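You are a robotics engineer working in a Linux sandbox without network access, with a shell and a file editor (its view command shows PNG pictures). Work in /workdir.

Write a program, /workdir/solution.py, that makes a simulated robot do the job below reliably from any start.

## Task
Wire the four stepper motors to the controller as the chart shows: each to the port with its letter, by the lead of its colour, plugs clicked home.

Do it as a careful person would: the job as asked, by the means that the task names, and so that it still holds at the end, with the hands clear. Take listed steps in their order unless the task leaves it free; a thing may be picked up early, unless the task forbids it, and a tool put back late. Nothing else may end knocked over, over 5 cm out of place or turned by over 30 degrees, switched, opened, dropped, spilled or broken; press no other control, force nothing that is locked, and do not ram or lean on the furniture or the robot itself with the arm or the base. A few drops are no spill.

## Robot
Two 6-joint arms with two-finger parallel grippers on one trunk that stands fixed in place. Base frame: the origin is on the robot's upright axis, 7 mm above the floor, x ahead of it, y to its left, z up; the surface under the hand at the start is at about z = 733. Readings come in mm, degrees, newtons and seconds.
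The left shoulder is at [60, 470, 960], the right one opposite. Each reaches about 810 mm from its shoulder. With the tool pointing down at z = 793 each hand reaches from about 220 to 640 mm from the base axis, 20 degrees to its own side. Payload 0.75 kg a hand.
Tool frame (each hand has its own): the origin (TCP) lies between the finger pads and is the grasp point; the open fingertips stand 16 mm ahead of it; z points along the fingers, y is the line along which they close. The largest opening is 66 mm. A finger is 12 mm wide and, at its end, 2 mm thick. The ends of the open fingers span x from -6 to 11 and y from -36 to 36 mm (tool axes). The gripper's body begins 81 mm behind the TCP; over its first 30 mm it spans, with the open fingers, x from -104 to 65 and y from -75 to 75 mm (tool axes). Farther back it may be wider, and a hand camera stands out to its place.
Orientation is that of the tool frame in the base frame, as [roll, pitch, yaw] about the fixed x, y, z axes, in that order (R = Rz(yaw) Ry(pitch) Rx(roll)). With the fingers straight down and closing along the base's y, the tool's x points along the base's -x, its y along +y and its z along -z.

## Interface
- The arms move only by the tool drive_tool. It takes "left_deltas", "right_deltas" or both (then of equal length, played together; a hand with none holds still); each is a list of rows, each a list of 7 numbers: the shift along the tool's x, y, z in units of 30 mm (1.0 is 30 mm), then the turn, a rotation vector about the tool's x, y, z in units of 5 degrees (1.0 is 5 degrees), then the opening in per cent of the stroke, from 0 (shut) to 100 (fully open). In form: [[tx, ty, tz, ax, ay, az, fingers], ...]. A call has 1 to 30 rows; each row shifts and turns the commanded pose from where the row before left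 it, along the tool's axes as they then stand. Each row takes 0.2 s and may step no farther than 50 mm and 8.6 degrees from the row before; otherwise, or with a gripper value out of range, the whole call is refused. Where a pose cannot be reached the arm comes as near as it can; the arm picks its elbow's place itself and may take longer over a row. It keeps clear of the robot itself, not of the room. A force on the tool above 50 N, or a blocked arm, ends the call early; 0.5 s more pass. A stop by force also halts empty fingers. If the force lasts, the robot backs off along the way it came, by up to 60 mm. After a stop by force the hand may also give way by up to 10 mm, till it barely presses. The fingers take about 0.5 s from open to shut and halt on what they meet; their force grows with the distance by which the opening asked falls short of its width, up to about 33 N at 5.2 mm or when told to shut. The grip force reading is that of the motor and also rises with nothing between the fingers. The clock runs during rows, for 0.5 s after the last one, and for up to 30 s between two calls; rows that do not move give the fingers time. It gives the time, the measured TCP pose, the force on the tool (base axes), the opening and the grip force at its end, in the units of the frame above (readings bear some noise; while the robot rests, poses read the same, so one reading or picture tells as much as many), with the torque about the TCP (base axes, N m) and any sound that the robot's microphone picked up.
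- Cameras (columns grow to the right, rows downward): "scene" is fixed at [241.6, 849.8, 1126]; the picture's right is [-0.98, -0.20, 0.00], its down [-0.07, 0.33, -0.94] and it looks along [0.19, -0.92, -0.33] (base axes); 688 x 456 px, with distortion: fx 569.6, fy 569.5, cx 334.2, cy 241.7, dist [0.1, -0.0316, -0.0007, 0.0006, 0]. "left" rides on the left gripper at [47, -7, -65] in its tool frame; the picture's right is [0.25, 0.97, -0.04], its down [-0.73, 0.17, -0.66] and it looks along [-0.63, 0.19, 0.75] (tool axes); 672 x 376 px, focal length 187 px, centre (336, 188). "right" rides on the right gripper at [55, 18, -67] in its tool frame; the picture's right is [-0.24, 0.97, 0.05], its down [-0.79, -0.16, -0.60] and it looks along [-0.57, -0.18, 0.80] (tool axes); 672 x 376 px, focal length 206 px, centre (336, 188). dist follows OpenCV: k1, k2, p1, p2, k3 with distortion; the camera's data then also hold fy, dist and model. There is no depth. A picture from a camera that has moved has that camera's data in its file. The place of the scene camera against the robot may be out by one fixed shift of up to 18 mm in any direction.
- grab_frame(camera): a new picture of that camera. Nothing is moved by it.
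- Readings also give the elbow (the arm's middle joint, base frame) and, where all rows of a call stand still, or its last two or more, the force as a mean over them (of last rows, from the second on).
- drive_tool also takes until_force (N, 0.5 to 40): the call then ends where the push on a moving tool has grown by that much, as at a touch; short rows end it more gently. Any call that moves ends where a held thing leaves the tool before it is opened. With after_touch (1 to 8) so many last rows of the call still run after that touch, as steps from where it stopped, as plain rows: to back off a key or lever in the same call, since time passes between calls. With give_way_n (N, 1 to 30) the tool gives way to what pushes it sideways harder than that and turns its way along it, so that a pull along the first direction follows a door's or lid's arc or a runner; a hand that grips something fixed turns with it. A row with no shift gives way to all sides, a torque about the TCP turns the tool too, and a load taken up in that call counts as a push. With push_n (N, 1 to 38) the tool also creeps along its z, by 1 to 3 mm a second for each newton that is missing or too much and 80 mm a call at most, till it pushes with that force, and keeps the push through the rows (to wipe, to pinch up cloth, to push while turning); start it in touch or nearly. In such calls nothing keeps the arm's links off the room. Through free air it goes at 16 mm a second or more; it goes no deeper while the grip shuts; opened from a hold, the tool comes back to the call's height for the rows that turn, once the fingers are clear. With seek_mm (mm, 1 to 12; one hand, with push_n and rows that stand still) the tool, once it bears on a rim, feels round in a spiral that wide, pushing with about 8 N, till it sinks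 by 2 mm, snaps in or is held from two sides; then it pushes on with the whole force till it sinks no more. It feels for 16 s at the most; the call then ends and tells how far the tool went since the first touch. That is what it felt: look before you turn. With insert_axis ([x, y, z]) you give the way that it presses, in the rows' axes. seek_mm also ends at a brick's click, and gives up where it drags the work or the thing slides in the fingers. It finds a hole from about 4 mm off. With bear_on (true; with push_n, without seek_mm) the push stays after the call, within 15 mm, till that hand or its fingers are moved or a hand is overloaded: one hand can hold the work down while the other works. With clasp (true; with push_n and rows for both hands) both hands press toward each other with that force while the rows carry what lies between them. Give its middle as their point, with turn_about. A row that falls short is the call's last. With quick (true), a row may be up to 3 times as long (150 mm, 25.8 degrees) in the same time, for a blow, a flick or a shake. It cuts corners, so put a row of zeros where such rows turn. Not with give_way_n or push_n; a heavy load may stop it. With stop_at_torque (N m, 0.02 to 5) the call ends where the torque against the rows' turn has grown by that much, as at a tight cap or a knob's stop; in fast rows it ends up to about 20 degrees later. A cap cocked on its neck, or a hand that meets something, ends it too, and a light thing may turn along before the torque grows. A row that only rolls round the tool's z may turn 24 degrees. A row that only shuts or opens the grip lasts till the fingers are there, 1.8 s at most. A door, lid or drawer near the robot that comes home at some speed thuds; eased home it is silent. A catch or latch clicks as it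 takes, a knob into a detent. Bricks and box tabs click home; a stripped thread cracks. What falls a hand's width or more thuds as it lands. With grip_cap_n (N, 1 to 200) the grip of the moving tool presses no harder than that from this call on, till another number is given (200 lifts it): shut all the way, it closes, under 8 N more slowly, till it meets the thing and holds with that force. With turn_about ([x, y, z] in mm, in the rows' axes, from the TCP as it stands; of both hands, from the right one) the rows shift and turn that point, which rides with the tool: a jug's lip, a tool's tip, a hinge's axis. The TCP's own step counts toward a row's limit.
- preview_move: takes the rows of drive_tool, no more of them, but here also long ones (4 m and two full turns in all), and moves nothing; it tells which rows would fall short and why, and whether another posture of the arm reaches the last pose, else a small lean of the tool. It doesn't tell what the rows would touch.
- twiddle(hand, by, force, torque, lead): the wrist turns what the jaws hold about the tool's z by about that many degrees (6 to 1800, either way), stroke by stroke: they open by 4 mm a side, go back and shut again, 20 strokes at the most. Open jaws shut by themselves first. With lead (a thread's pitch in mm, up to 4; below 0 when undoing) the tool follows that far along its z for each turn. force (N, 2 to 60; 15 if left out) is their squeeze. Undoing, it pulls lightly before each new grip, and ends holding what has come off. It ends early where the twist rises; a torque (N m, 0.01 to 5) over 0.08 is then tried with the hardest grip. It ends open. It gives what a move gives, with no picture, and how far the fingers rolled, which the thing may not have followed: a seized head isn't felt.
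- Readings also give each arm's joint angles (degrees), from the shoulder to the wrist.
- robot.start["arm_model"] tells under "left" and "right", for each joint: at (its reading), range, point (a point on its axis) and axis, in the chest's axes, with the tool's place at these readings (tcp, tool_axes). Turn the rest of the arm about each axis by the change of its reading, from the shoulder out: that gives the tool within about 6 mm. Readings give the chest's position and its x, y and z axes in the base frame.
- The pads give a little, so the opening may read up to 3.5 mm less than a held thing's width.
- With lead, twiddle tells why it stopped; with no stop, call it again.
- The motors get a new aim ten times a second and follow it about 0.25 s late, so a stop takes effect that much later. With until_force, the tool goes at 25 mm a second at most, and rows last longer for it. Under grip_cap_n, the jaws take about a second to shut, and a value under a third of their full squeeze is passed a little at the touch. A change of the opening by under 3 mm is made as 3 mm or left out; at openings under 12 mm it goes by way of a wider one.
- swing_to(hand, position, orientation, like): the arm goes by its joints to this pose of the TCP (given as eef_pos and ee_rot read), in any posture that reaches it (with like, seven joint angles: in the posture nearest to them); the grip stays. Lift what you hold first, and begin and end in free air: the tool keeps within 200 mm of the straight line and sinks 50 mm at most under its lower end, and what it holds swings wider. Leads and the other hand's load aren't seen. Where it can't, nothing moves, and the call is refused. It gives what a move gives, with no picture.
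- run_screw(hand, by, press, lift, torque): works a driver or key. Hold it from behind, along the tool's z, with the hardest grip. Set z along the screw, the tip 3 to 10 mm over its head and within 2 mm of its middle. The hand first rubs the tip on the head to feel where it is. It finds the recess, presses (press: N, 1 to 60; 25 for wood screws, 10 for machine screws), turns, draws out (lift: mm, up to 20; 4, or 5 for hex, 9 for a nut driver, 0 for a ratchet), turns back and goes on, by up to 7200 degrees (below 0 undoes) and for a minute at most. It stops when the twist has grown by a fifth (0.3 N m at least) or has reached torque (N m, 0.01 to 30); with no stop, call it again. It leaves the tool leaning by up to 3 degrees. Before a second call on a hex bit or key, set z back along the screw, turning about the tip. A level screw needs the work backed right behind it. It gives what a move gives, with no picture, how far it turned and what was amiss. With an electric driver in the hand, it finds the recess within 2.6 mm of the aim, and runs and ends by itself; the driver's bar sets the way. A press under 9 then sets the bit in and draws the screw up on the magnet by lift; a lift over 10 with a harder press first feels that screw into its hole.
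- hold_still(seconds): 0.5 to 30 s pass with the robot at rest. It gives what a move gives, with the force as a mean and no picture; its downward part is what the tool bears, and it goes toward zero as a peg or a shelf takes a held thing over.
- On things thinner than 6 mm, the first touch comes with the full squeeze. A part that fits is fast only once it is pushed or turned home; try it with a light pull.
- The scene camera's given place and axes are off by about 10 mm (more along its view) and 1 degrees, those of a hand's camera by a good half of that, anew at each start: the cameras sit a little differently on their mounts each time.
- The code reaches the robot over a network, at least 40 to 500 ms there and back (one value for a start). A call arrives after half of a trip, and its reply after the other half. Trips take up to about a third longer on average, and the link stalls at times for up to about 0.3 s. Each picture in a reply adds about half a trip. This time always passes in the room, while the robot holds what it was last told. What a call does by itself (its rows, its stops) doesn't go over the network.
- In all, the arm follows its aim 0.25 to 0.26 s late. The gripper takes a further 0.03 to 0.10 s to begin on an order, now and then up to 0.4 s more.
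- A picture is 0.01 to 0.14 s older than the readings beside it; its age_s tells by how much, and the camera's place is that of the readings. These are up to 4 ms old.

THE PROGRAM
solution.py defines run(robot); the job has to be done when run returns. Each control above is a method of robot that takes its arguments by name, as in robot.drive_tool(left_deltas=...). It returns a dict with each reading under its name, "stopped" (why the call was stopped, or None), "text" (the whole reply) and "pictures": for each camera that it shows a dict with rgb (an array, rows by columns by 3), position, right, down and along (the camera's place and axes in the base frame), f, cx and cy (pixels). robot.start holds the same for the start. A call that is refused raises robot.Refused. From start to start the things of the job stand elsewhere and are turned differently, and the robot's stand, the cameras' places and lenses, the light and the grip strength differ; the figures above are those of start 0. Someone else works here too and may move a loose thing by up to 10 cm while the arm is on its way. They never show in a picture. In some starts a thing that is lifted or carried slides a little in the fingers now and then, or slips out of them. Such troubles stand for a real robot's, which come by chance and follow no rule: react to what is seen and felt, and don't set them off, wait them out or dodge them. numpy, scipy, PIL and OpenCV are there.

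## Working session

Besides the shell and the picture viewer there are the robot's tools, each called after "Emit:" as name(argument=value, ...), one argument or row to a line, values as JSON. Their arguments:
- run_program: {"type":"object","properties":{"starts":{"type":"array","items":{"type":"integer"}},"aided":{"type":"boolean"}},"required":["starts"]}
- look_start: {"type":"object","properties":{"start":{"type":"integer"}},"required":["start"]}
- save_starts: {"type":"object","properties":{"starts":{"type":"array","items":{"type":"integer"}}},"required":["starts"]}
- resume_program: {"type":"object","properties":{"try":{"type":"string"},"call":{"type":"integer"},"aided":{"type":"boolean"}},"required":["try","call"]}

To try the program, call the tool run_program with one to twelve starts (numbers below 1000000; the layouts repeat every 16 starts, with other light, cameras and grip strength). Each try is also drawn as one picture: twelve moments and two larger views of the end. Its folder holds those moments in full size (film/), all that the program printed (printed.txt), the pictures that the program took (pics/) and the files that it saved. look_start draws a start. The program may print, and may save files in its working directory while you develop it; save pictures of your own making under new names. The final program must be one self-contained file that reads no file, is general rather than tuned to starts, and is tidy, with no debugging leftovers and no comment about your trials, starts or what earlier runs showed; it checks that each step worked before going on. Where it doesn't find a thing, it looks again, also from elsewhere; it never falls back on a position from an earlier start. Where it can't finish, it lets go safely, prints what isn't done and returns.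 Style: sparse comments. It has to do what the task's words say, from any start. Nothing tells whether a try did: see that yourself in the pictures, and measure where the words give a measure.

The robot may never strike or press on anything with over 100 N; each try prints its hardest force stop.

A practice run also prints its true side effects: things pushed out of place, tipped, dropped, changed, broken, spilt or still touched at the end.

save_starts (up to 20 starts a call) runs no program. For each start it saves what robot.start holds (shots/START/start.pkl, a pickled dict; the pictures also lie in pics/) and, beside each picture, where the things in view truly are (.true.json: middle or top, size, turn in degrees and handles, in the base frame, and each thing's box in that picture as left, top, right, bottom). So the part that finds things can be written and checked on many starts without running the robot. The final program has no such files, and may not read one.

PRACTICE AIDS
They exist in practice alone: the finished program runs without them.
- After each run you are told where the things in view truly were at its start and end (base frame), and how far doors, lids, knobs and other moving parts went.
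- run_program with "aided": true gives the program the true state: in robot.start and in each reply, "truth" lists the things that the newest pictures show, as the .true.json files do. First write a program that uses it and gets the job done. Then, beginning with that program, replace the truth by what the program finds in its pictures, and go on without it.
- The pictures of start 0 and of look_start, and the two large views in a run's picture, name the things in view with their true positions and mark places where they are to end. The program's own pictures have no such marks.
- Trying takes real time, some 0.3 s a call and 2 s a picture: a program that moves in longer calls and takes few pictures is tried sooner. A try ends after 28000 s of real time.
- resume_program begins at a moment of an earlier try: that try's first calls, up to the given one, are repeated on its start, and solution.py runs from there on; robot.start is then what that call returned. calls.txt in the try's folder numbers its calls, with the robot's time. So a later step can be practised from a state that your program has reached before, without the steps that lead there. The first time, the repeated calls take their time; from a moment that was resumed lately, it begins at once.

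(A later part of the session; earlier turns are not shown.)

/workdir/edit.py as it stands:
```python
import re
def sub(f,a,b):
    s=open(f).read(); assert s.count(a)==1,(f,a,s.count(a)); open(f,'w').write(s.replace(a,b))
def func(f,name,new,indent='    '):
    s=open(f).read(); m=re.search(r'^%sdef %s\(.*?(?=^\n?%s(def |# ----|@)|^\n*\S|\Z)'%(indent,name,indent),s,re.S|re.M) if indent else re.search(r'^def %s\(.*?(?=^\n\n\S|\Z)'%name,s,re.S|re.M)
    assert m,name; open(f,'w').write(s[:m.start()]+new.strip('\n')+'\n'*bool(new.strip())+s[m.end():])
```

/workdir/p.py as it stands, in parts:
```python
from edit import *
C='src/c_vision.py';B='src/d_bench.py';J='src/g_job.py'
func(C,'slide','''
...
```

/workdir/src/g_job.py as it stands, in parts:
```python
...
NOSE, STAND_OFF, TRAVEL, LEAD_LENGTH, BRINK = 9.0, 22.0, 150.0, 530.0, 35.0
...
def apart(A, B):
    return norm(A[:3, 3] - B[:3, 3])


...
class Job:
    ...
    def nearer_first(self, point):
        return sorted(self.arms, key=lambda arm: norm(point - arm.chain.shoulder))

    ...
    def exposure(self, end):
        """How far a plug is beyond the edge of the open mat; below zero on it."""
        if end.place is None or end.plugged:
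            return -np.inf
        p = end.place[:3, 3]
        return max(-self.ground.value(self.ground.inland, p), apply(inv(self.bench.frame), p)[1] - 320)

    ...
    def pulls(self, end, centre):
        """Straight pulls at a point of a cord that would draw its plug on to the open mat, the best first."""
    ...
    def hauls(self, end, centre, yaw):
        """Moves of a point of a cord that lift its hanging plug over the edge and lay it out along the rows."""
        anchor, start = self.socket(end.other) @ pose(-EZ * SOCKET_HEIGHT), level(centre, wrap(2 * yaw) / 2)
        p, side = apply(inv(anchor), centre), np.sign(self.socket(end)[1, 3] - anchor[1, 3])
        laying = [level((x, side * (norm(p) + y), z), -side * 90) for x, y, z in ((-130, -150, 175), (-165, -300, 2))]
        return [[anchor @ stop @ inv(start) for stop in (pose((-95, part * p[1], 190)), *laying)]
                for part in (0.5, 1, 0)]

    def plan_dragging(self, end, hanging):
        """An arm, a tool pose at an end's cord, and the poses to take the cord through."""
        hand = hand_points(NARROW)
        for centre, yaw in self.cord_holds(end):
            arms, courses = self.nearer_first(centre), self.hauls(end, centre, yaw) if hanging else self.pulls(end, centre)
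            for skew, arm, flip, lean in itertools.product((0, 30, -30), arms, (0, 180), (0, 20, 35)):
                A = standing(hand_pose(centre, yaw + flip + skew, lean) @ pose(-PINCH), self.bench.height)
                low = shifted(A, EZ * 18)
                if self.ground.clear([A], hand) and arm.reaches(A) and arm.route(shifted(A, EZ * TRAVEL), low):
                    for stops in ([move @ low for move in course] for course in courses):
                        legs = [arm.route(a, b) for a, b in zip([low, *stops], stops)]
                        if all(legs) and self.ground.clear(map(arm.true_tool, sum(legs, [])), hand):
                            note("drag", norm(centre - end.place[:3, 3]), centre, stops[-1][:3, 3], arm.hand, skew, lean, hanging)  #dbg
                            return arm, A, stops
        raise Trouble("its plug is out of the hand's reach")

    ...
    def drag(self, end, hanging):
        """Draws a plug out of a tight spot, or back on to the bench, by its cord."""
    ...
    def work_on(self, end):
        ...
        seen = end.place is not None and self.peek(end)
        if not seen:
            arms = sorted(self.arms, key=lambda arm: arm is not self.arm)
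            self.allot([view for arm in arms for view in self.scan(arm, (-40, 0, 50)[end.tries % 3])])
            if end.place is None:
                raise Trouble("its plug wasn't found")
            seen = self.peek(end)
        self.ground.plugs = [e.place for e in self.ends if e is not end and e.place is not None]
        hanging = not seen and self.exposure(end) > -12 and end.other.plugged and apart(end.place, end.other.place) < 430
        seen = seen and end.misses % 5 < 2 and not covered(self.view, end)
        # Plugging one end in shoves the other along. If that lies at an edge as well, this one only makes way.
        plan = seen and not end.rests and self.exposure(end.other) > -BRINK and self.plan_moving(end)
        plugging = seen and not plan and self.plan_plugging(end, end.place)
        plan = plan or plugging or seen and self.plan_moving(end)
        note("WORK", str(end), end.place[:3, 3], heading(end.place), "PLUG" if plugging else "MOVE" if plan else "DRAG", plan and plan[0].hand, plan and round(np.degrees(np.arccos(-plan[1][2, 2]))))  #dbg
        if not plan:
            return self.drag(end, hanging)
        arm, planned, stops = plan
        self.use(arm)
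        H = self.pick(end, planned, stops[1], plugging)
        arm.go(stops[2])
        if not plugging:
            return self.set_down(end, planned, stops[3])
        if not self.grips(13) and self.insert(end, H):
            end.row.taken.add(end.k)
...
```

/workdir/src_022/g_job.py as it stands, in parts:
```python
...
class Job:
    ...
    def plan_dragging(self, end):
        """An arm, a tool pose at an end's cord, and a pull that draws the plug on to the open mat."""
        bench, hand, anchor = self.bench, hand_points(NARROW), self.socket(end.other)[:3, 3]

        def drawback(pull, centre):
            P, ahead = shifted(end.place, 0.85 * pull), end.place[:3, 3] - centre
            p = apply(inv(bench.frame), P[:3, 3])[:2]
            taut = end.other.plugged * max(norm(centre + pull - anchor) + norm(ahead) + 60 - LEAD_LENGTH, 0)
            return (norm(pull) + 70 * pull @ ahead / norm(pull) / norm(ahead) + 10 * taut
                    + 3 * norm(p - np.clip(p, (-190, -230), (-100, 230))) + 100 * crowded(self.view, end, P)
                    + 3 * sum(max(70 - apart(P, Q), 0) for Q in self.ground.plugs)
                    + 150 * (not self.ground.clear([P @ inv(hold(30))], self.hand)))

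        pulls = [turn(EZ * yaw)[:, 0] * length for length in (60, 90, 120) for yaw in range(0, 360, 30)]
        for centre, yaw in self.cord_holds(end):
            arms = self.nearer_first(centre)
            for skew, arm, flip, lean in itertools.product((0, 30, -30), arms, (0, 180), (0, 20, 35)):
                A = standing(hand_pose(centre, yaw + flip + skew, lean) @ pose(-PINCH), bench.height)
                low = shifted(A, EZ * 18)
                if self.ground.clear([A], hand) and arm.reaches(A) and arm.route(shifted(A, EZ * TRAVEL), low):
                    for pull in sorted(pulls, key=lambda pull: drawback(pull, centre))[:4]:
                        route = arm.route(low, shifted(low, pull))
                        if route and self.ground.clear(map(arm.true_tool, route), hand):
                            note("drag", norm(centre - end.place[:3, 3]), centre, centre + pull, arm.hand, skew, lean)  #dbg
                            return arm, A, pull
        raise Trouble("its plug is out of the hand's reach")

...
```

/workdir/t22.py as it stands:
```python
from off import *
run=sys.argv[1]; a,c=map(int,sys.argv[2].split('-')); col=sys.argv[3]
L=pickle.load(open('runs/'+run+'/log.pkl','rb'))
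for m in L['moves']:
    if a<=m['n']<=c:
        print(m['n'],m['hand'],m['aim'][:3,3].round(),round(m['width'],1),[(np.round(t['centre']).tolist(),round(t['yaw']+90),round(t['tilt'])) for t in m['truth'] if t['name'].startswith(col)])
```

Emit:
resume_program(
  try="023_start40",
  call=500,
  aided=true,
)

```text
start 40: the program ran to its end; ended at 1174 s after 177 calls; force stops 0; side effects: none; picture: runs/025_start40/film.png
truly, at the start (base frame, mm): green motor lead middle [306.0, 90.0, 733.0]; green motor plug middle [269.0, 329.0, 737.0], turned 18.0 degrees; green motor plug middle [258.0, -142.0, 737.0], turned 177.0 degrees; yellow motor lead middle [409.0, 91.0, 733.0]; yellow motor plug middle [384.0, 312.0, 737.0], turned 49.0 degrees; yellow motor plug middle [332.0, -124.0, 737.0], turned 130.0 degrees; blue motor lead middle [498.0, 125.0, 733.0]; blue motor plug middle [445.0, 358.0, 737.0], turned 24.0 degrees; blue motor plug middle [485.0, -108.0, 737.0], turned -165.0 degrees; red motor lead middle [380.0, 72.0, 734.0]; red motor plug middle [347.0, 308.0, 737.0], turned -12.0 degrees; red motor plug middle [408.0, -166.0, 737.0], turned 155.0 degrees; dropper bottle middle [333.0, 404.0, 779.0], turned -137.0 degrees; dusting brush middle [347.0, 489.0, 780.0], turned -51.0 degrees; grease pot middle [349.0, 543.0, 760.0], turned -127.0 degrees; bed glue stick middle [301.0, 587.0, 774.0], turned -73.0 degrees
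truly, at the end (base frame, mm): green motor lead middle [475.0, 120.0, 744.0]; green motor plug middle [533.0, 181.0, 759.0], turned -94.0 degrees; green motor plug middle [529.0, 20.0, 760.0], turned -94.0 degrees; yellow motor lead middle [456.0, 31.0, 744.0]; yellow motor plug middle [533.0, 222.0, 759.0], turned -87.0 degrees; yellow motor plug middle [526.0, -175.0, 760.0], turned -94.0 degrees; blue motor lead middle [441.0, 45.0, 742.0]; blue motor plug middle [532.0, 138.0, 759.0], turned -93.0 degrees; blue motor plug middle [527.0, -111.0, 760.0], turned -90.0 degrees; red motor lead middle [442.0, 114.0, 742.0]; red motor plug middle [534.0, 267.0, 759.0], turned -94.0 degrees; red motor plug middle [528.0, -46.0, 760.0], turned -91.0 degrees; dropper bottle middle [333.0, 404.0, 779.0], turned -137.0 degrees; dusting brush middle [347.0, 489.0, 780.0], turned -51.0 degrees; grease pot middle [349.0, 543.0, 760.0], turned -127.0 degrees; bed glue stick middle [301.0, 587.0, 774.0], turned -73.0 degrees
green lead to Z of the controller: its plug has slipped in the fingers
All eight plugs are home.
```

```bash
cd /workdir && grep -E "WORK|TROUBLE|drag| roll|cord|width|INSERT|TEXT| at |held|REGR" runs/025_start40/notes.txt | cut -c1-150; python3 t22.py 025_start40 10-100 green | cut -c1-75 | awk 'NR%1==0' | head -80
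```

```text
 906.6 #2 WORK green lead to Z of the controller [391.94 179.04 736.68] -57.21 MOVE left 25
 916.0 #7 roll -74.99
 923.8 #14 width 17.59 clearance 0
 941.0 #24 WORK green lead to Z of the controller [388.84 244.95 736.68] -14.46 PLUG left 40
 947.4 #29 roll 5.37
 954.4 #35 width 13.61 clearance 0
 974.9 #46 WORK green lead to Z of the controller [467.64 217.77 736.68] 4.02 PLUG left 40
 980.8 #51 roll -66.25
 987.6 #57 width 12.78 clearance 0
1003.9 #68 WORK green lead to Z of the controller [453.78 111.   736.68] -20.2 PLUG left 40
1010.7 #73 roll -52.08
1030.4 #81 width 17.59 clearance 0.0
1030.4 #82 held [ 0.03 -0.15 -4.36 -0.02 -0.63  1.2 ]
1046.9 #88 TROUBLE its plug has slipped in the fingers
1058.5 #95 WORK green lead to Z of the controller [438.87 194.7  736.68] 41.77 PLUG left 40
1064.6 #100 roll -52.36
1074.4 #107 width 16.55 clearance 0.0
1074.4 #108 held [-0.65  0.51 -2.53  0.    0.56  0.31]
1081.8 #113 held [ 0.88  0.28 -1.03  0.02 -0.57  0.  ]
1110.5 #135 TEXT ['heard: snap']
1113.8 #137 INSERT True 9.29 [ 41.85  40.27  98.35 -74.96  24.2  -81.87]
10 left [388. 174. 753.] 26.9 [([388.0, 185.0, 741.0], -59, 90), ([529.0, 1
11 left [392. 170. 751.] 26.9 [([388.0, 185.0, 741.0], -59, 90), ([529.0, 1
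12 left [392. 170. 745.] 26.9 [([388.0, 185.0, 741.0], -59, 90), ([529.0, 1
13 left [388. 174. 740.] 26.9 [([388.0, 185.0, 741.0], -59, 90), ([529.0, 1
14 left [388. 174. 740.] 16.8 [([385.0, 184.0, 741.0], -61, 90), ([529.0, 1
15 left [385. 189. 797.] 16.8 [([376.0, 198.0, 784.0], -59, 90), ([529.0, 1
16 left [377. 246. 795.] 16.8 [([367.0, 246.0, 787.0], -2, 90), ([529.0, 19
17 left [389. 245. 789.] 16.8 [([376.0, 245.0, 788.0], -1, 90), ([529.0, 19
18 left [391. 245. 755.] 16.8 [([379.0, 245.0, 753.0], -2, 90), ([529.0, 19
19 left [389. 245. 745.] 16.8 [([378.0, 245.0, 743.0], -2, 90), ([529.0, 19
20 left [389. 245. 745.] 26.9 [([378.0, 245.0, 741.0], -12, 90), ([529.0, 1
21 left [401. 244. 798.] 26.9 [([378.0, 245.0, 741.0], -12, 90), ([529.0, 1
22 left [400. 245. 887.] 43.9 [([378.0, 245.0, 741.0], -12, 90), ([529.0, 1
23 left [323. 212. 889.] 43.9 [([378.0, 245.0, 741.0], -12, 90), ([529.0, 1
25 left [346. 242. 887.] 43.9 [([378.0, 245.0, 741.0], -12, 90), ([529.0, 1
26 left [347. 239. 788.] 43.9 [([378.0, 245.0, 741.0], -12, 90), ([529.0, 1
28 left [358. 233. 768.] 26.9 [([378.0, 245.0, 741.0], -12, 90), ([529.0, 1
30 left [355. 240. 760.] 26.9 [([378.0, 245.0, 741.0], -12, 90), ([529.0, 1
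31 left [353. 242. 750.] 26.9 [([378.0, 245.0, 741.0], -12, 90), ([529.0, 1
32 left [359. 235. 748.] 26.9 [([378.0, 245.0, 741.0], -12, 90), ([529.0, 1
33 left [357. 232. 742.] 26.9 [([378.0, 245.0, 741.0], -12, 90), ([529.0, 1
34 left [357. 232. 740.] 27.4 [([378.0, 245.0, 741.0], -12, 90), ([529.0, 1
35 left [357. 232. 740.] 13.0 [([380.0, 253.0, 740.0], -13, 90), ([529.0, 1
36 left [341. 239. 792.] 13.0 [([364.0, 249.0, 786.0], -17, 90), ([529.0, 1
37 left [475. 169. 791.] 12.7 [([488.0, 184.0, 784.0], 10, 90), ([529.0, 19
38 left [473. 164. 792.] 12.7 [([490.0, 183.0, 785.0], 13, 89), ([529.0, 19
39 left [452. 211. 794.] 12.7 [([454.0, 232.0, 786.0], 58, 90), ([529.0, 18
40 left [433. 206. 768.] 12.7 [([451.0, 232.0, 768.0], 238, 87), ([529.0, 1
41 left [433. 206. 768.] 43.7 [([458.0, 212.0, 741.0], 7, 90), ([529.0, 18.
42 left [409. 219. 775.] 43.7 [([457.0, 213.0, 741.0], 5, 90), ([529.0, 18.
43 left [426. 226. 773.] 43.7 [([457.0, 213.0, 741.0], 4, 90), ([529.0, 18.
44 left [427. 227. 895.] 43.7 [([457.0, 213.0, 741.0], 4, 90), ([529.0, 18.
45 left [396. 213. 889.] 43.7 [([457.0, 213.0, 741.0], 4, 90), ([529.0, 18.
47 left [425. 202. 881.] 43.7 [([457.0, 213.0, 741.0], 4, 90), ([529.0, 18.
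48 left [422. 201. 787.] 43.7 [([457.0, 213.0, 741.0], 4, 90), ([529.0, 18.
50 left [444. 196. 772.] 26.6 [([457.0, 213.0, 741.0], 4, 90), ([529.0, 18.
52 left [435. 202. 761.] 26.6 [([457.0, 213.0, 741.0], 4, 90), ([529.0, 18.
53 left [440. 196. 756.] 26.6 [([457.0, 213.0, 741.0], 4, 90), ([529.0, 18.
54 left [438. 194. 752.] 26.6 [([457.0, 213.0, 741.0], 4, 90), ([529.0, 18.
55 left [438. 194. 745.] 26.6 [([457.0, 213.0, 741.0], 4, 90), ([529.0, 18.
56 left [438. 194. 743.] 27.1 [([457.0, 213.0, 741.0], 4, 90), ([529.0, 18.
57 left [438. 194. 743.] 12.2 [([457.0, 217.0, 742.0], 190, 90), ([529.0, 1
58 left [422. 194. 796.] 12.2 [([442.0, 212.0, 786.0], 181, 90), ([529.0, 1
59 left [475. 166. 793.] 12.2 [([489.0, 182.0, 787.0], 166, 90), ([529.0, 1
60 left [476. 165. 793.] 12.2 [([490.0, 181.0, 788.0], 169, 90), ([529.0, 1
61 left [426.  90. 794.] 12.2 [([445.0, 107.0, 789.0], 161, 90), ([529.0, 1
62 left [429.  86. 776.] 12.2 [([444.0, 106.0, 767.0], 0, 90), ([529.0, 18.
63 left [429.  86. 776.] 44.4 [([443.0, 111.0, 741.0], -22, 90), ([529.0, 1
64 left [431.  47. 813.] 44.4 [([443.0, 111.0, 741.0], -22, 90), ([529.0, 1
65 left [428.  66. 777.] 44.4 [([443.0, 111.0, 741.0], -22, 90), ([529.0, 1
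66 left [431.  68. 900.] 44.4 [([443.0, 111.0, 741.0], -22, 90), ([529.0, 1
67 left [395.  75. 885.] 44.4 [([443.0, 111.0, 741.0], -22, 90), ([529.0, 1
69 left [412. 111. 892.] 44.4 [([443.0, 111.0, 741.0], -22, 90), ([529.0, 1
70 left [412. 105. 792.] 44.4 [([443.0, 111.0, 741.0], -22, 90), ([529.0, 1
72 left [424. 102. 772.] 27.4 [([443.0, 111.0, 741.0], -22, 90), ([529.0, 1
74 left [433. 130. 767.] 27.4 [([443.0, 111.0, 741.0], -22, 90), ([529.0, 1
75 left [430. 133. 781.] 27.4 [([443.0, 111.0, 741.0], -22, 90), ([529.0, 1
76 left [430. 127. 767.] 27.4 [([443.0, 111.0, 741.0], -22, 90), ([529.0, 1
77 left [420. 130. 759.] 27.4 [([443.0, 111.0, 741.0], -22, 90), ([529.0, 1
78 left [425. 119. 758.] 27.4 [([443.0, 111.0, 741.0], -22, 90), ([529.0, 1
79 left [423. 115. 753.] 27.4 [([443.0, 111.0, 741.0], -22, 90), ([529.0, 1
80 left [421. 110. 747.] 27.1 [([442.0, 110.0, 741.0], -23, 90), ([529.0, 1
81 left [421. 110. 747.] 16.8 [([442.0, 109.0, 741.0], -23, 90), ([529.0, 1
83 left [425. 115. 788.] 16.8 [([428.0, 119.0, 760.0], 145, 45), ([529.0, 1
84 left [413. 108. 811.] 17.0 [([428.0, 117.0, 786.0], -21, 89), ([529.0, 1
85 left [477. 167. 793.] 16.8 [([488.0, 183.0, 774.0], 0, 89), ([529.0, 18.
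86 left [491. 166. 780.] 16.8 [([502.0, 181.0, 762.0], -1, 89), ([529.0, 18
87 left [501. 166. 780.] 16.8 [([513.0, 179.0, 761.0], -1, 89), ([529.0, 19
89 left [417. 164. 786.] 16.8 [([434.0, 179.0, 762.0], -1, 89), ([529.0, 19
90 left [419. 160. 752.] 16.8 [([435.0, 177.0, 739.0], -1, 90), ([529.0, 19
91 left [419. 160. 752.] 26.9 [([435.0, 180.0, 741.0], 32, 90), ([529.0, 19
92 left [405. 162. 801.] 26.9 [([431.0, 184.0, 741.0], 42, 89), ([529.0, 19
93 left [410. 160. 896.] 43.9 [([431.0, 184.0, 741.0], 42, 89), ([529.0, 19
94 left [421. 105. 884.] 43.9 [([431.0, 184.0, 741.0], 42, 89), ([529.0, 19
96 left [409. 151. 893.] 43.9 [([431.0, 184.0, 741.0], 42, 89), ([529.0, 19
97 left [407. 152. 791.] 43.9 [([431.0, 184.0, 741.0], 42, 89), ([529.0, 19
99 left [421. 166. 770.] 26.9 [([431.0, 184.0, 741.0], 42, 89), ([529.0, 19
```

```bash
cd /workdir && python3 build.py final && awk 'length>120' solution.py; python3 - <<'E'
from edit import *
f='src/g_job.py'
sub(f,'''            arms, courses = self.nearer_first(centre), self.hauls(end, centre, yaw) if hanging else self.pulls(end, centre)
''','''            arms = self.nearer_first(centre)
            courses = self.hauls(end, centre, yaw) if hanging else self.pulls(end, centre)
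''')
sub(f,'''        hanging = not seen and self.exposure(end) > -12 and end.other.plugged and apart(end.place, end.other.place) < 430
''','''        unseen_cord = not seen and end.other.plugged and LEAD_LENGTH - apart(end.place, end.other.place)
''')
sub(f,"return self.drag(end, hanging)","return self.drag(end, hanging=unseen_cord > 100 and self.exposure(end) > -12)")
E
python3 build.py final && awk 'length>120' solution.py; python3 build.py
```

```text
1797 lines
            arms, courses = self.nearer_first(centre), self.hauls(end, centre, yaw) if hanging else self.pulls(end, centre)
        hanging = not seen and self.exposure(end) > -12 and end.other.plugged and apart(end.place, end.other.place) < 430
1798 lines
1857 lines
```

Emit:
run_program(
  starts=[40,56,35,32,33,36,44,45,46,47],
  aided=true,
)

```text
start 40: the program ran to its end; ended at 709 s after 448 calls; force stops 0; side effects: none; picture: runs/026_start40/film.png
truly, at the start (base frame, mm): green motor lead middle [306.0, 90.0, 733.0]; green motor plug middle [269.0, 329.0, 737.0], turned 18.0 degrees; green motor plug middle [258.0, -142.0, 737.0], turned 177.0 degrees; yellow motor lead middle [409.0, 91.0, 733.0]; yellow motor plug middle [384.0, 312.0, 737.0], turned 49.0 degrees; yellow motor plug middle [332.0, -124.0, 737.0], turned 130.0 degrees; blue motor lead middle [498.0, 125.0, 733.0]; blue motor plug middle [445.0, 358.0, 737.0], turned 24.0 degrees; blue motor plug middle [485.0, -108.0, 737.0], turned -165.0 degrees; red motor lead middle [380.0, 72.0, 734.0]; red motor plug middle [347.0, 308.0, 737.0], turned -12.0 degrees; red motor plug middle [408.0, -166.0, 737.0], turned 155.0 degrees; dropper bottle middle [333.0, 404.0, 779.0], turned -137.0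 degrees; dusting brush middle [347.0, 489.0, 780.0], turned -51.0 degrees; grease pot middle [349.0, 543.0, 760.0], turned -127.0 degrees; bed glue stick middle [301.0, 587.0, 774.0], turned -73.0 degrees
truly, at the end (base frame, mm): green motor lead middle [409.0, 129.0, 743.0]; green motor plug middle [533.0, 181.0, 759.0], turned -94.0 degrees; green motor plug middle [530.0, 20.0, 760.0], turned -93.0 degrees; yellow motor lead middle [461.0, 32.0, 745.0]; yellow motor plug middle [534.0, 222.0, 759.0], turned -88.0 degrees; yellow motor plug middle [527.0, -175.0, 760.0], turned -92.0 degrees; blue motor lead middle [443.0, 54.0, 742.0]; blue motor plug middle [532.0, 138.0, 759.0], turned -94.0 degrees; blue motor plug middle [528.0, -111.0, 760.0], turned -91.0 degrees; red motor lead middle [443.0, 119.0, 741.0]; red motor plug middle [535.0, 266.0, 759.0], turned -92.0 degrees; red motor plug middle [528.0, -46.0, 761.0], turned -89.0 degrees; dropper bottle middle [333.0, 404.0, 779.0], turned -137.0 degrees; dusting brush middle [347.0, 489.0, 780.0], turned -51.0 degrees; grease pot middle [349.0, 543.0, 760.0], turned -127.0 degrees; bed glue stick middle [301.0, 587.0, 774.0], turned -73.0 degrees
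All eight plugs are home.

start 56: the program ran to its end; ended at 779 s after 524 calls; force stops 0; side effects: none; picture: runs/026_start56/film.png
truly, at the start (base frame, mm): green motor lead middle [306.0, 90.0, 733.0]; green motor plug middle [269.0, 329.0, 737.0], turned 20.0 degrees; green motor plug middle [258.0, -142.0, 737.0], turned 177.0 degrees; yellow motor lead middle [408.0, 90.0, 733.0]; yellow motor plug middle [384.0, 312.0, 737.0], turned 49.0 degrees; yellow motor plug middle [330.0, -126.0, 737.0], turned 129.0 degrees; blue motor lead middle [494.0, 134.0, 733.0]; blue motor plug middle [442.0, 369.0, 737.0], turned 28.0 degrees; blue motor plug middle [485.0, -103.0, 737.0], turned -163.0 degrees; red motor lead middle [379.0, 71.0, 734.0]; red motor plug middle [347.0, 308.0, 737.0], turned -12.0 degrees; red motor plug middle [409.0, -169.0, 737.0], turned 159.0 degrees; dropper bottle middle [333.0, 404.0, 779.0], turned -137.0 degrees; dusting brush middle [347.0, 489.0, 780.0], turned -51.0 degrees; grease pot middle [349.0, 543.0, 760.0], turned -127.0 degrees; bed glue stick middle [301.0, 587.0, 774.0], turned -73.0 degrees
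truly, at the end (base frame, mm): green motor lead middle [409.0, 127.0, 744.0]; green motor plug middle [533.0, 181.0, 759.0], turned -93.0 degrees; green motor plug middle [530.0, 19.0, 760.0], turned -92.0 degrees; yellow motor lead middle [455.0, 30.0, 742.0]; yellow motor plug middle [534.0, 222.0, 759.0], turned -87.0 degrees; yellow motor plug middle [526.0, -175.0, 760.0], turned -94.0 degrees; blue motor lead middle [430.0, 48.0, 740.0]; blue motor plug middle [533.0, 137.0, 759.0], turned -91.0 degrees; blue motor plug middle [528.0, -111.0, 760.0], turned -91.0 degrees; red motor lead middle [457.0, 87.0, 744.0]; red motor plug middle [535.0, 265.0, 759.0], turned -89.0 degrees; red motor plug middle [529.0, -46.0, 760.0], turned -91.0 degrees; dropper bottle middle [333.0, 404.0, 779.0], turned -137.0 degrees; dusting brush middle [347.0, 489.0, 780.0], turned -51.0 degrees; grease pot middle [349.0, 543.0, 760.0], turned -127.0 degrees; cleaning caddy middle [523.0, 530.0, 749.0], turned -91.0 degrees
yellow lead to Y of the motors: its plug has slipped in the fingers
red lead to X of the motors: the right arm was stopped (stopped in row 5 (right hand): the held thing left the tool; the commanded pose is now the measured one)
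All eight plugs are home.

start 35: the program ran to its end; ended at 759 s after 450 calls; force stops 0; side effects: none; picture: runs/026_start35/film.png
truly, at the start (base frame, mm): green motor lead middle [328.0, 44.0, 737.0]; green motor plug middle [321.0, 290.0, 741.0], turned 7.0 degrees; green motor plug middle [277.0, -194.0, 741.0], turned 162.0 degrees; yellow motor lead middle [360.0, 38.0, 737.0]; yellow motor plug middle [365.0, 288.0, 741.0], turned 2.0 degrees; yellow motor plug middle [367.0, -207.0, 741.0], turned -154.0 degrees; blue motor lead middle [420.0, 116.0, 738.0]; blue motor plug middle [462.0, 351.0, 741.0], turned -46.0 degrees; blue motor plug middle [490.0, -101.0, 741.0], turned -126.0 degrees; red motor lead middle [445.0, 83.0, 737.0]; red motor plug middle [439.0, 305.0, 741.0], turned -25.0 degrees; red motor plug middle [436.0, -152.0, 741.0], turned 174.0 degrees; dropper bottle middle [292.0, 446.0, 784.0], turned -135.0 degrees; dusting brush middle [351.0, 516.0, 785.0], turned -41.0 degrees; grease pot middle [281.0, 576.0, 764.0], turned -69.0 degrees; cleaning caddy middle [546.0, 550.0, 753.0], turned -88.0 degrees
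truly, at the end (base frame, mm): green motor lead middle [421.0, 141.0, 748.0]; green motor plug middle [544.0, 219.0, 763.0], turned -89.0 degrees; green motor plug middle [550.0, 58.0, 764.0], turned -87.0 degrees; yellow motor lead middle [477.0, 62.0, 753.0]; yellow motor plug middle [542.0, 262.0, 763.0], turned -87.0 degrees; blue motor lead middle [434.0, 44.0, 744.0]; blue motor plug middle [546.0, 176.0, 763.0], turned -88.0 degrees; blue motor plug middle [555.0, -72.0, 764.0], turned -88.0 degrees; red motor lead middle [449.0, 143.0, 745.0]; red motor plug middle [540.0, 305.0, 763.0], turned -86.0 degrees; red motor plug middle [552.0, -7.0, 764.0], turned -88.0 degrees; dropper bottle middle [291.0, 449.0, 784.0], turned -134.0 degrees; cleaning caddy middle [546.0, 550.0, 753.0], turned -88.0 degrees
blue lead to E of the motors: its plug has moved
All eight plugs are home.

start 32: the program ran to its end; ended at 937 s after 641 calls; force stops 5, the hardest at 54 N; side effects: none; picture: runs/026_start32/film.png
truly, at the start (base frame, mm): green motor lead middle [355.0, 122.0, 736.0]; green motor plug middle [394.0, 367.0, 740.0], turned 1.0 degrees; green motor plug middle [267.0, -108.0, 740.0], turned 153.0 degrees; yellow motor lead middle [335.0, 34.0, 736.0]; yellow motor plug middle [281.0, 275.0, 740.0], turned -2.0 degrees; yellow motor plug middle [380.0, -209.0, 740.0], turned -170.0 degrees; blue motor lead middle [498.0, 138.0, 736.0]; blue motor plug middle [483.0, 374.0, 740.0], turned 14.0 degrees; blue motor plug middle [440.0, -78.0, 740.0], turned 130.0 degrees; red motor lead middle [510.0, 123.0, 736.0]; red motor plug middle [423.0, 346.0, 740.0], turned 33.0 degrees; red motor plug middle [500.0, -115.0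, 740.0], turned 163.0 degrees; dusting brush middle [327.0, 485.0, 788.0], turned -133.0 degrees; dropper bottle middle [259.0, 430.0, 786.0], turned -122.0 degrees
truly, at the end (base frame, mm): green motor lead middle [406.0, 145.0, 744.0]; green motor plug middle [527.0, 218.0, 762.0], turned -86.0 degrees; green motor plug middle [537.0, 57.0, 762.0], turned -86.0 degrees; yellow motor lead middle [459.0, 56.0, 754.0]; yellow motor plug middle [523.0, 261.0, 762.0], turned -86.0 degrees; yellow motor plug middle [551.0, -136.0, 763.0], turned -90.0 degrees; blue motor lead middle [437.0, 77.0, 747.0]; blue motor plug middle [530.0, 173.0, 762.0], turned -85.0 degrees; blue motor plug middle [546.0, -72.0, 763.0], turned -89.0 degrees; red motor lead middle [432.0, 135.0, 742.0]; red motor plug middle [520.0, 305.0, 762.0], turned -85.0 degrees; red motor plug middle [542.0, -7.0, 763.0], turned -87.0 degrees; dropper bottle middle [259.0, 430.0, 786.0], turned -122.0 degrees; dusting brush middle [327.0, 485.0, 788.0], turned -133.0 degrees; cleaning caddy middle [480.0, 578.0, 754.0], turned -52.0 degrees
blue lead to E of the motors: the right arm was stopped (stopped in row 2 (right hand): the force on the tool passed its limit at 50 N (the readings are from after the stop); the commanded pose is now the measured one)
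yellow lead to Y of the motors: the right arm was stopped (stopped in row 1 (right hand): the force on the tool passed its limit at 50 N (the readings are from after the stop); the commanded pose is now the measured one)
All eight plugs are home.

start 33: the program ran to its end; ended at 835 s after 463 calls; force stops 0; side effects: none; picture: runs/026_start33/film.png
truly, at the start (base frame, mm): green motor lead middle [275.0, -15.0, 750.0]; green motor plug middle [297.0, 227.0, 754.0], turned -15.0 degrees; green motor plug middle [308.0, -260.0, 754.0], turned -168.0 degrees; yellow motor lead middle [337.0, -75.0, 750.0]; yellow motor plug middle [346.0, 174.0, 754.0], turned -2.0 degrees; yellow motor plug middle [331.0, -324.0, 754.0], turned 178.0 degrees; blue motor lead middle [387.0, -33.0, 750.0]; blue motor plug middle [429.0, 209.0, 754.0], turned -15.0 degrees; blue motor plug middle [405.0, -274.0, 754.0], turned 177.0 degrees; red motor lead middle [516.0, -61.0, 750.0]; red motor plug middle [504.0, 180.0, 754.0], turned 30.0 degrees; red motor plug middle [520.0, -300.0, 754.0], turned -159.0 degrees; dropper bottle middle [320.0, 321.0, 802.0], turned -91.0 degrees; dusting brush middle [291.0, 369.0, 803.0], turned -77.0 degrees; grease pot middle [294.0, 441.0, 781.0], turned -85.0 degrees
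truly, at the end (base frame, mm): green motor lead middle [404.0, 19.0, 761.0]; green motor plug middle [531.0, 80.0, 777.0], turned -92.0 degrees; yellow motor lead middle [454.0, -75.0, 766.0]; yellow motor plug middle [532.0, 123.0, 777.0], turned -90.0 degrees; yellow motor plug middle [522.0, -275.0, 777.0], turned -92.0 degrees; blue motor lead middle [416.0, -85.0, 758.0]; blue motor plug middle [530.0, 36.0, 777.0], turned -90.0 degrees; blue motor plug middle [523.0, -210.0, 777.0], turned -92.0 degrees; red motor lead middle [430.0, 17.0, 758.0]; red motor plug middle [533.0, 167.0, 777.0], turned -90.0 degrees; dusting brush middle [291.0, 369.0, 803.0], turned -77.0 degrees; dropper bottle middle [320.0, 321.0, 802.0], turned -91.0 degrees; cleaning caddy middle [512.0, 431.0, 769.0], turned -100.0 degrees
All eight plugs are home.

start 36: the program ran to its end; ended at 642 s after 415 calls; force stops 0; side effects: none; picture: runs/026_start36/film.png
truly, at the start (base frame, mm): green motor lead middle [300.0, 105.0, 750.0]; green motor plug middle [257.0, 343.0, 753.0], turned 3.0 degrees; green motor plug middle [371.0, -129.0, 753.0], turned -178.0 degrees; yellow motor lead middle [310.0, 4.0, 749.0]; yellow motor plug middle [329.0, 244.0, 753.0], turned -27.0 degrees; yellow motor plug middle [256.0, -230.0, 753.0], turned 155.0 degrees; blue motor lead middle [353.0, 90.0, 749.0]; blue motor plug middle [371.0, 324.0, 753.0], turned 10.0 degrees; blue motor plug middle [400.0, -151.0, 753.0], turned -167.0 degrees; red motor lead middle [457.0, 0.0, 749.0]; red motor plug middle [432.0, 231.0, 753.0], turned 38.0 degrees; red motor plug middle [483.0, -222.0, 753.0], turned -143.0 degrees; dropper bottle middle [355.0, 408.0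, 795.0], turned -97.0 degrees
truly, at the end (base frame, mm): green motor lead middle [406.0, 90.0, 757.0]; green motor plug middle [531.0, 168.0, 775.0], turned -90.0 degrees; green motor plug middle [532.0, 6.0, 775.0], turned -89.0 degrees; yellow motor lead middle [460.0, 11.0, 768.0]; yellow motor plug middle [530.0, 211.0, 776.0], turned -90.0 degrees; yellow motor plug middle [535.0, -188.0, 776.0], turned -91.0 degrees; blue motor lead middle [424.0, 16.0, 757.0]; blue motor plug middle [531.0, 124.0, 775.0], turned -89.0 degrees; blue motor plug middle [535.0, -124.0, 776.0], turned -90.0 degrees; red motor lead middle [430.0, 95.0, 757.0]; red motor plug middle [530.0, 254.0, 775.0], turned -89.0 degrees; red motor plug middle [533.0, -58.0, 776.0], turned -91.0 degrees; dusting brush middle [286.0, 478.0, 796.0], turned -96.0 degrees; dropper bottle middle [355.0, 408.0, 795.0], turned -97.0 degrees; cleaning caddy middle [521.0, 491.0, 765.0], turned -83.0 degrees
red lead to X of the controller: its plug has moved
All eight plugs are home.

start 44: the program ran to its end; ended at 555 s after 404 calls; force stops 0; side effects: none; picture: runs/026_start44/film.png
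truly, at the start (base frame, mm): green motor lead middle [322.0, -21.0, 739.0]; green motor plug middle [300.0, 221.0, 742.0], turned 7.0 degrees; green motor plug middle [297.0, -252.0, 742.0], turned 150.0 degrees; yellow motor lead middle [339.0, -11.0, 738.0]; yellow motor plug middle [357.0, 223.0, 742.0], turned -15.0 degrees; yellow motor plug middle [324.0, -248.0, 742.0], turned 167.0 degrees; blue motor lead middle [366.0, -18.0, 739.0]; blue motor plug middle [384.0, 193.0, 742.0], turned -34.0 degrees; blue motor plug middle [416.0, -254.0, 742.0], turned 175.0 degrees; red motor lead middle [449.0, -40.0, 738.0]; red motor plug middle [506.0, 163.0, 742.0], turned -61.0 degrees; red motor plug middle [501.0, -279.0, 742.0], turned -165.0 degrees; dropper bottle middle [338.0, 343.0, 791.0], turned -45.0 degrees; dusting brush middle [314.0, 423.0, 792.0], turned -94.0 degrees
truly, at the end (base frame, mm): green motor lead middle [402.0, 64.0, 748.0]; green motor plug middle [533.0, 114.0, 765.0], turned -96.0 degrees; green motor plug middle [516.0, -45.0, 765.0], turned -97.0 degrees; yellow motor lead middle [444.0, -34.0, 751.0]; yellow motor plug middle [538.0, 158.0, 765.0], turned -95.0 degrees; yellow motor plug middle [496.0, -239.0, 764.0], turned -96.0 degrees; blue motor lead middle [407.0, -28.0, 747.0]; blue motor plug middle [529.0, 70.0, 765.0], turned -96.0 degrees; blue motor plug middle [503.0, -174.0, 765.0], turned -97.0 degrees; red motor lead middle [426.0, 56.0, 745.0]; red motor plug middle [543.0, 202.0, 765.0], turned -95.0 degrees; red motor plug middle [510.0, -110.0, 765.0], turned -96.0 degrees; dusting brush middle [314.0, 423.0, 792.0], turned -94.0 degrees; dropper bottle middle [338.0, 343.0, 791.0], turned -45.0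 degrees; cleaning caddy middle [535.0, 408.0, 757.0], turned -93.0 degrees
All eight plugs are home.

start 45: the program ran to its end; ended at 728 s after 435 calls; force stops 0; side effects: none; picture: runs/026_start45/film.png
truly, at the start (base frame, mm): green motor lead middle [297.0, -74.0, 744.0]; green motor plug middle [310.0, 167.0, 749.0], turned -15.0 degrees; green motor plug middle [247.0, -305.0, 749.0], turned 162.0 degrees; yellow motor lead middle [347.0, 10.0, 744.0]; yellow motor plug middle [369.0, 258.0, 749.0], turned -5.0 degrees; yellow motor plug middle [326.0, -237.0, 749.0], turned 175.0 degrees; blue motor lead middle [446.0, -25.0, 744.0]; blue motor plug middle [479.0, 205.0, 749.0], turned -29.0 degrees; blue motor plug middle [350.0, -236.0, 749.0], turned 144.0 degrees; red motor lead middle [497.0, -2.0, 746.0]; red motor plug middle [521.0, 228.0, 749.0], turned 12.0 degrees; red motor plug middle [409.0, -215.0, 749.0], turned 170.0 degrees; dropper bottle middle [361.0, 326.0, 794.0], turned -75.0 degrees; dusting brush middle [311.0, 376.0, 795.0], turned -74.0 degrees; grease pot middle [332.0, 475.0, 774.0], turned -85.0 degrees
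truly, at the end (base frame, mm): green motor lead middle [409.0, 40.0, 755.0]; green motor plug middle [542.0, 100.0, 770.0], turned -96.0 degrees; green motor plug middle [526.0, -61.0, 771.0], turned -95.0 degrees; yellow motor lead middle [454.0, -49.0, 761.0]; yellow motor plug middle [546.0, 142.0, 770.0], turned -95.0 degrees; yellow motor plug middle [508.0, -255.0, 771.0], turned -97.0 degrees; blue motor lead middle [416.0, -59.0, 752.0]; blue motor plug middle [538.0, 57.0, 770.0], turned -97.0 degrees; blue motor plug middle [514.0, -191.0, 771.0], turned -94.0 degrees; red motor lead middle [437.0, 41.0, 752.0]; red motor plug middle [550.0, 184.0, 770.0], turned -95.0 degrees; red motor plug middle [520.0, -125.0, 771.0], turned -97.0 degrees; dusting brush middle [311.0, 376.0, 795.0], turned -74.0 degrees; dropper bottle middle [361.0, 326.0, 794.0], turned -75.0 degrees; grease pot middle [332.0, 475.0, 774.0], turned -85.0 degrees; cleaning caddy middle [543.0, 477.0, 762.0], turned -64.0 degrees
All eight plugs are home.

start 46: the program ran to its end; ended at 634 s after 400 calls; force stops 0; side effects: none; picture: runs/026_start46/film.png
truly, at the start (base frame, mm): green motor lead middle [373.0, 8.0, 750.0]; green motor plug middle [309.0, 241.0, 752.0], turned 19.0 degrees; green motor plug middle [330.0, -201.0, 753.0], turned 130.0 degrees; yellow motor lead middle [378.0, 33.0, 748.0]; yellow motor plug middle [403.0, 264.0, 752.0], turned -33.0 degrees; yellow motor plug middle [374.0, -211.0, 752.0], turned 176.0 degrees; blue motor lead middle [389.0, 4.0, 750.0]; blue motor plug middle [338.0, 241.0, 752.0], turned 1.0 degrees; blue motor plug middle [469.0, -229.0, 752.0], turned -159.0 degrees; red motor lead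 middle [513.0, -16.0, 748.0]; red motor plug middle [481.0, 206.0, 752.0], turned -25.0 degrees; red motor plug middle [498.0, -247.0, 752.0], turned 163.0 degrees; dropper bottle middle [361.0, 349.0, 799.0], turned -62.0 degrees; dusting brush middle [289.0, 405.0, 800.0], turned -129.0 degrees
truly, at the end (base frame, mm): green motor lead middle [413.0, 53.0, 758.0]; green motor plug middle [540.0, 125.0, 775.0], turned -90.0 degrees; green motor plug middle [539.0, -36.0, 775.0], turned -89.0 degrees; yellow motor lead middle [464.0, -32.0, 761.0]; yellow motor plug middle [540.0, 168.0, 774.0], turned -88.0 degrees; yellow motor plug middle [540.0, -231.0, 775.0], turned -90.0 degrees; blue motor lead middle [448.0, -22.0, 758.0]; blue motor plug middle [540.0, 81.0, 775.0], turned -90.0 degrees; blue motor plug middle [539.0, -166.0, 775.0], turned -89.0 degrees; red motor lead middle [439.0, 47.0, 755.0]; red motor plug middle [540.0, 212.0, 774.0], turned -90.0 degrees; red motor plug middle [539.0, -100.0, 775.0], turned -92.0 degrees; dusting brush middle [289.0, 405.0, 800.0], turned -129.0 degrees; dropper bottle middle [361.0, 349.0, 799.0], turned -62.0 degrees; grease pot middle [298.0, 536.0, 778.0], turned -92.0 degrees; bed glue stick middle [345.0, 578.0, 794.0], turned -88.0 degrees
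All eight plugs are home.

start 47: the program ran to its end; ended at 1147 s after 772 calls; force stops 1, the hardest at 50 N; side effects: none; picture: runs/026_start47/film.png
truly, at the start (base frame, mm): green motor lead middle [306.0, -10.0, 749.0]; green motor plug middle [292.0, 229.0, 753.0], turned 29.0 degrees; green motor plug middle [237.0, -244.0, 753.0], turned 164.0 degrees; yellow motor lead middle [484.0, 51.0, 749.0]; yellow motor plug middle [455.0, 294.0, 753.0], turned 14.0 degrees; yellow motor plug middle [482.0, -193.0, 753.0], turned 167.0 degrees; blue motor lead middle [359.0, 50.0, 749.0]; blue motor plug middle [366.0, 297.0, 753.0], turned -3.0 degrees; blue motor plug middle [327.0, -195.0, 753.0], turned 168.0 degrees; red motor lead middle [451.0, -31.0, 749.0]; red motor plug middle [438.0, 203.0, 753.0], turned 5.0 degrees; red motor plug middle [357.0, -237.0, 753.0], turned 133.0 degrees; dropper bottle middle [380.0, 356.0, 800.0], turned -64.0 degrees; dusting brush middle [336.0, 435.0, 801.0], turned -69.0 degrees
truly, at the end (base frame, mm): green motor lead middle [409.0, 34.0, 759.0]; green motor plug middle [542.0, 90.0, 774.0], turned -98.0 degrees; green motor plug middle [522.0, -71.0, 775.0], turned -96.0 degrees; yellow motor lead middle [454.0, -58.0, 757.0]; yellow motor plug middle [547.0, 131.0, 774.0], turned -95.0 degrees; yellow motor plug middle [499.0, -264.0, 776.0], turned -99.0 degrees; blue motor lead middle [410.0, -57.0, 757.0]; blue motor plug middle [537.0, 48.0, 774.0], turned -97.0 degrees; blue motor plug middle [507.0, -200.0, 776.0], turned -97.0 degrees; red motor lead middle [431.0, 29.0, 757.0]; red motor plug middle [551.0, 172.0, 774.0], turned -94.0 degrees; red motor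 plug middle [515.0, -135.0, 775.0], turned -97.0 degrees; dusting brush middle [336.0, 435.0, 801.0], turned -69.0 degrees; dropper bottle middle [380.0, 356.0, 800.0], turned -64.0 degrees; cleaning caddy middle [561.0, 462.0, 767.0], turned -91.0 degrees
blue lead to E of the motors: its plug has slipped in the fingers
blue lead to E of the motors: its plug has slipped in the fingers
blue lead to E of the motors: its plug has slipped in the fingers
blue lead to E of the motors: the right arm was stopped (stopped in row 6 (right hand): the force on the tool passed its limit at 50 N (the readings are from after the stop); the commanded pose is now the measured one)
blue lead to E of the motors: the fingers didn't get its cord alone
blue lead to E of the motors: the fingers didn't get its cord alone
blue lead to E of the motors: its plug has slipped in the fingers
All eight plugs are home.
```

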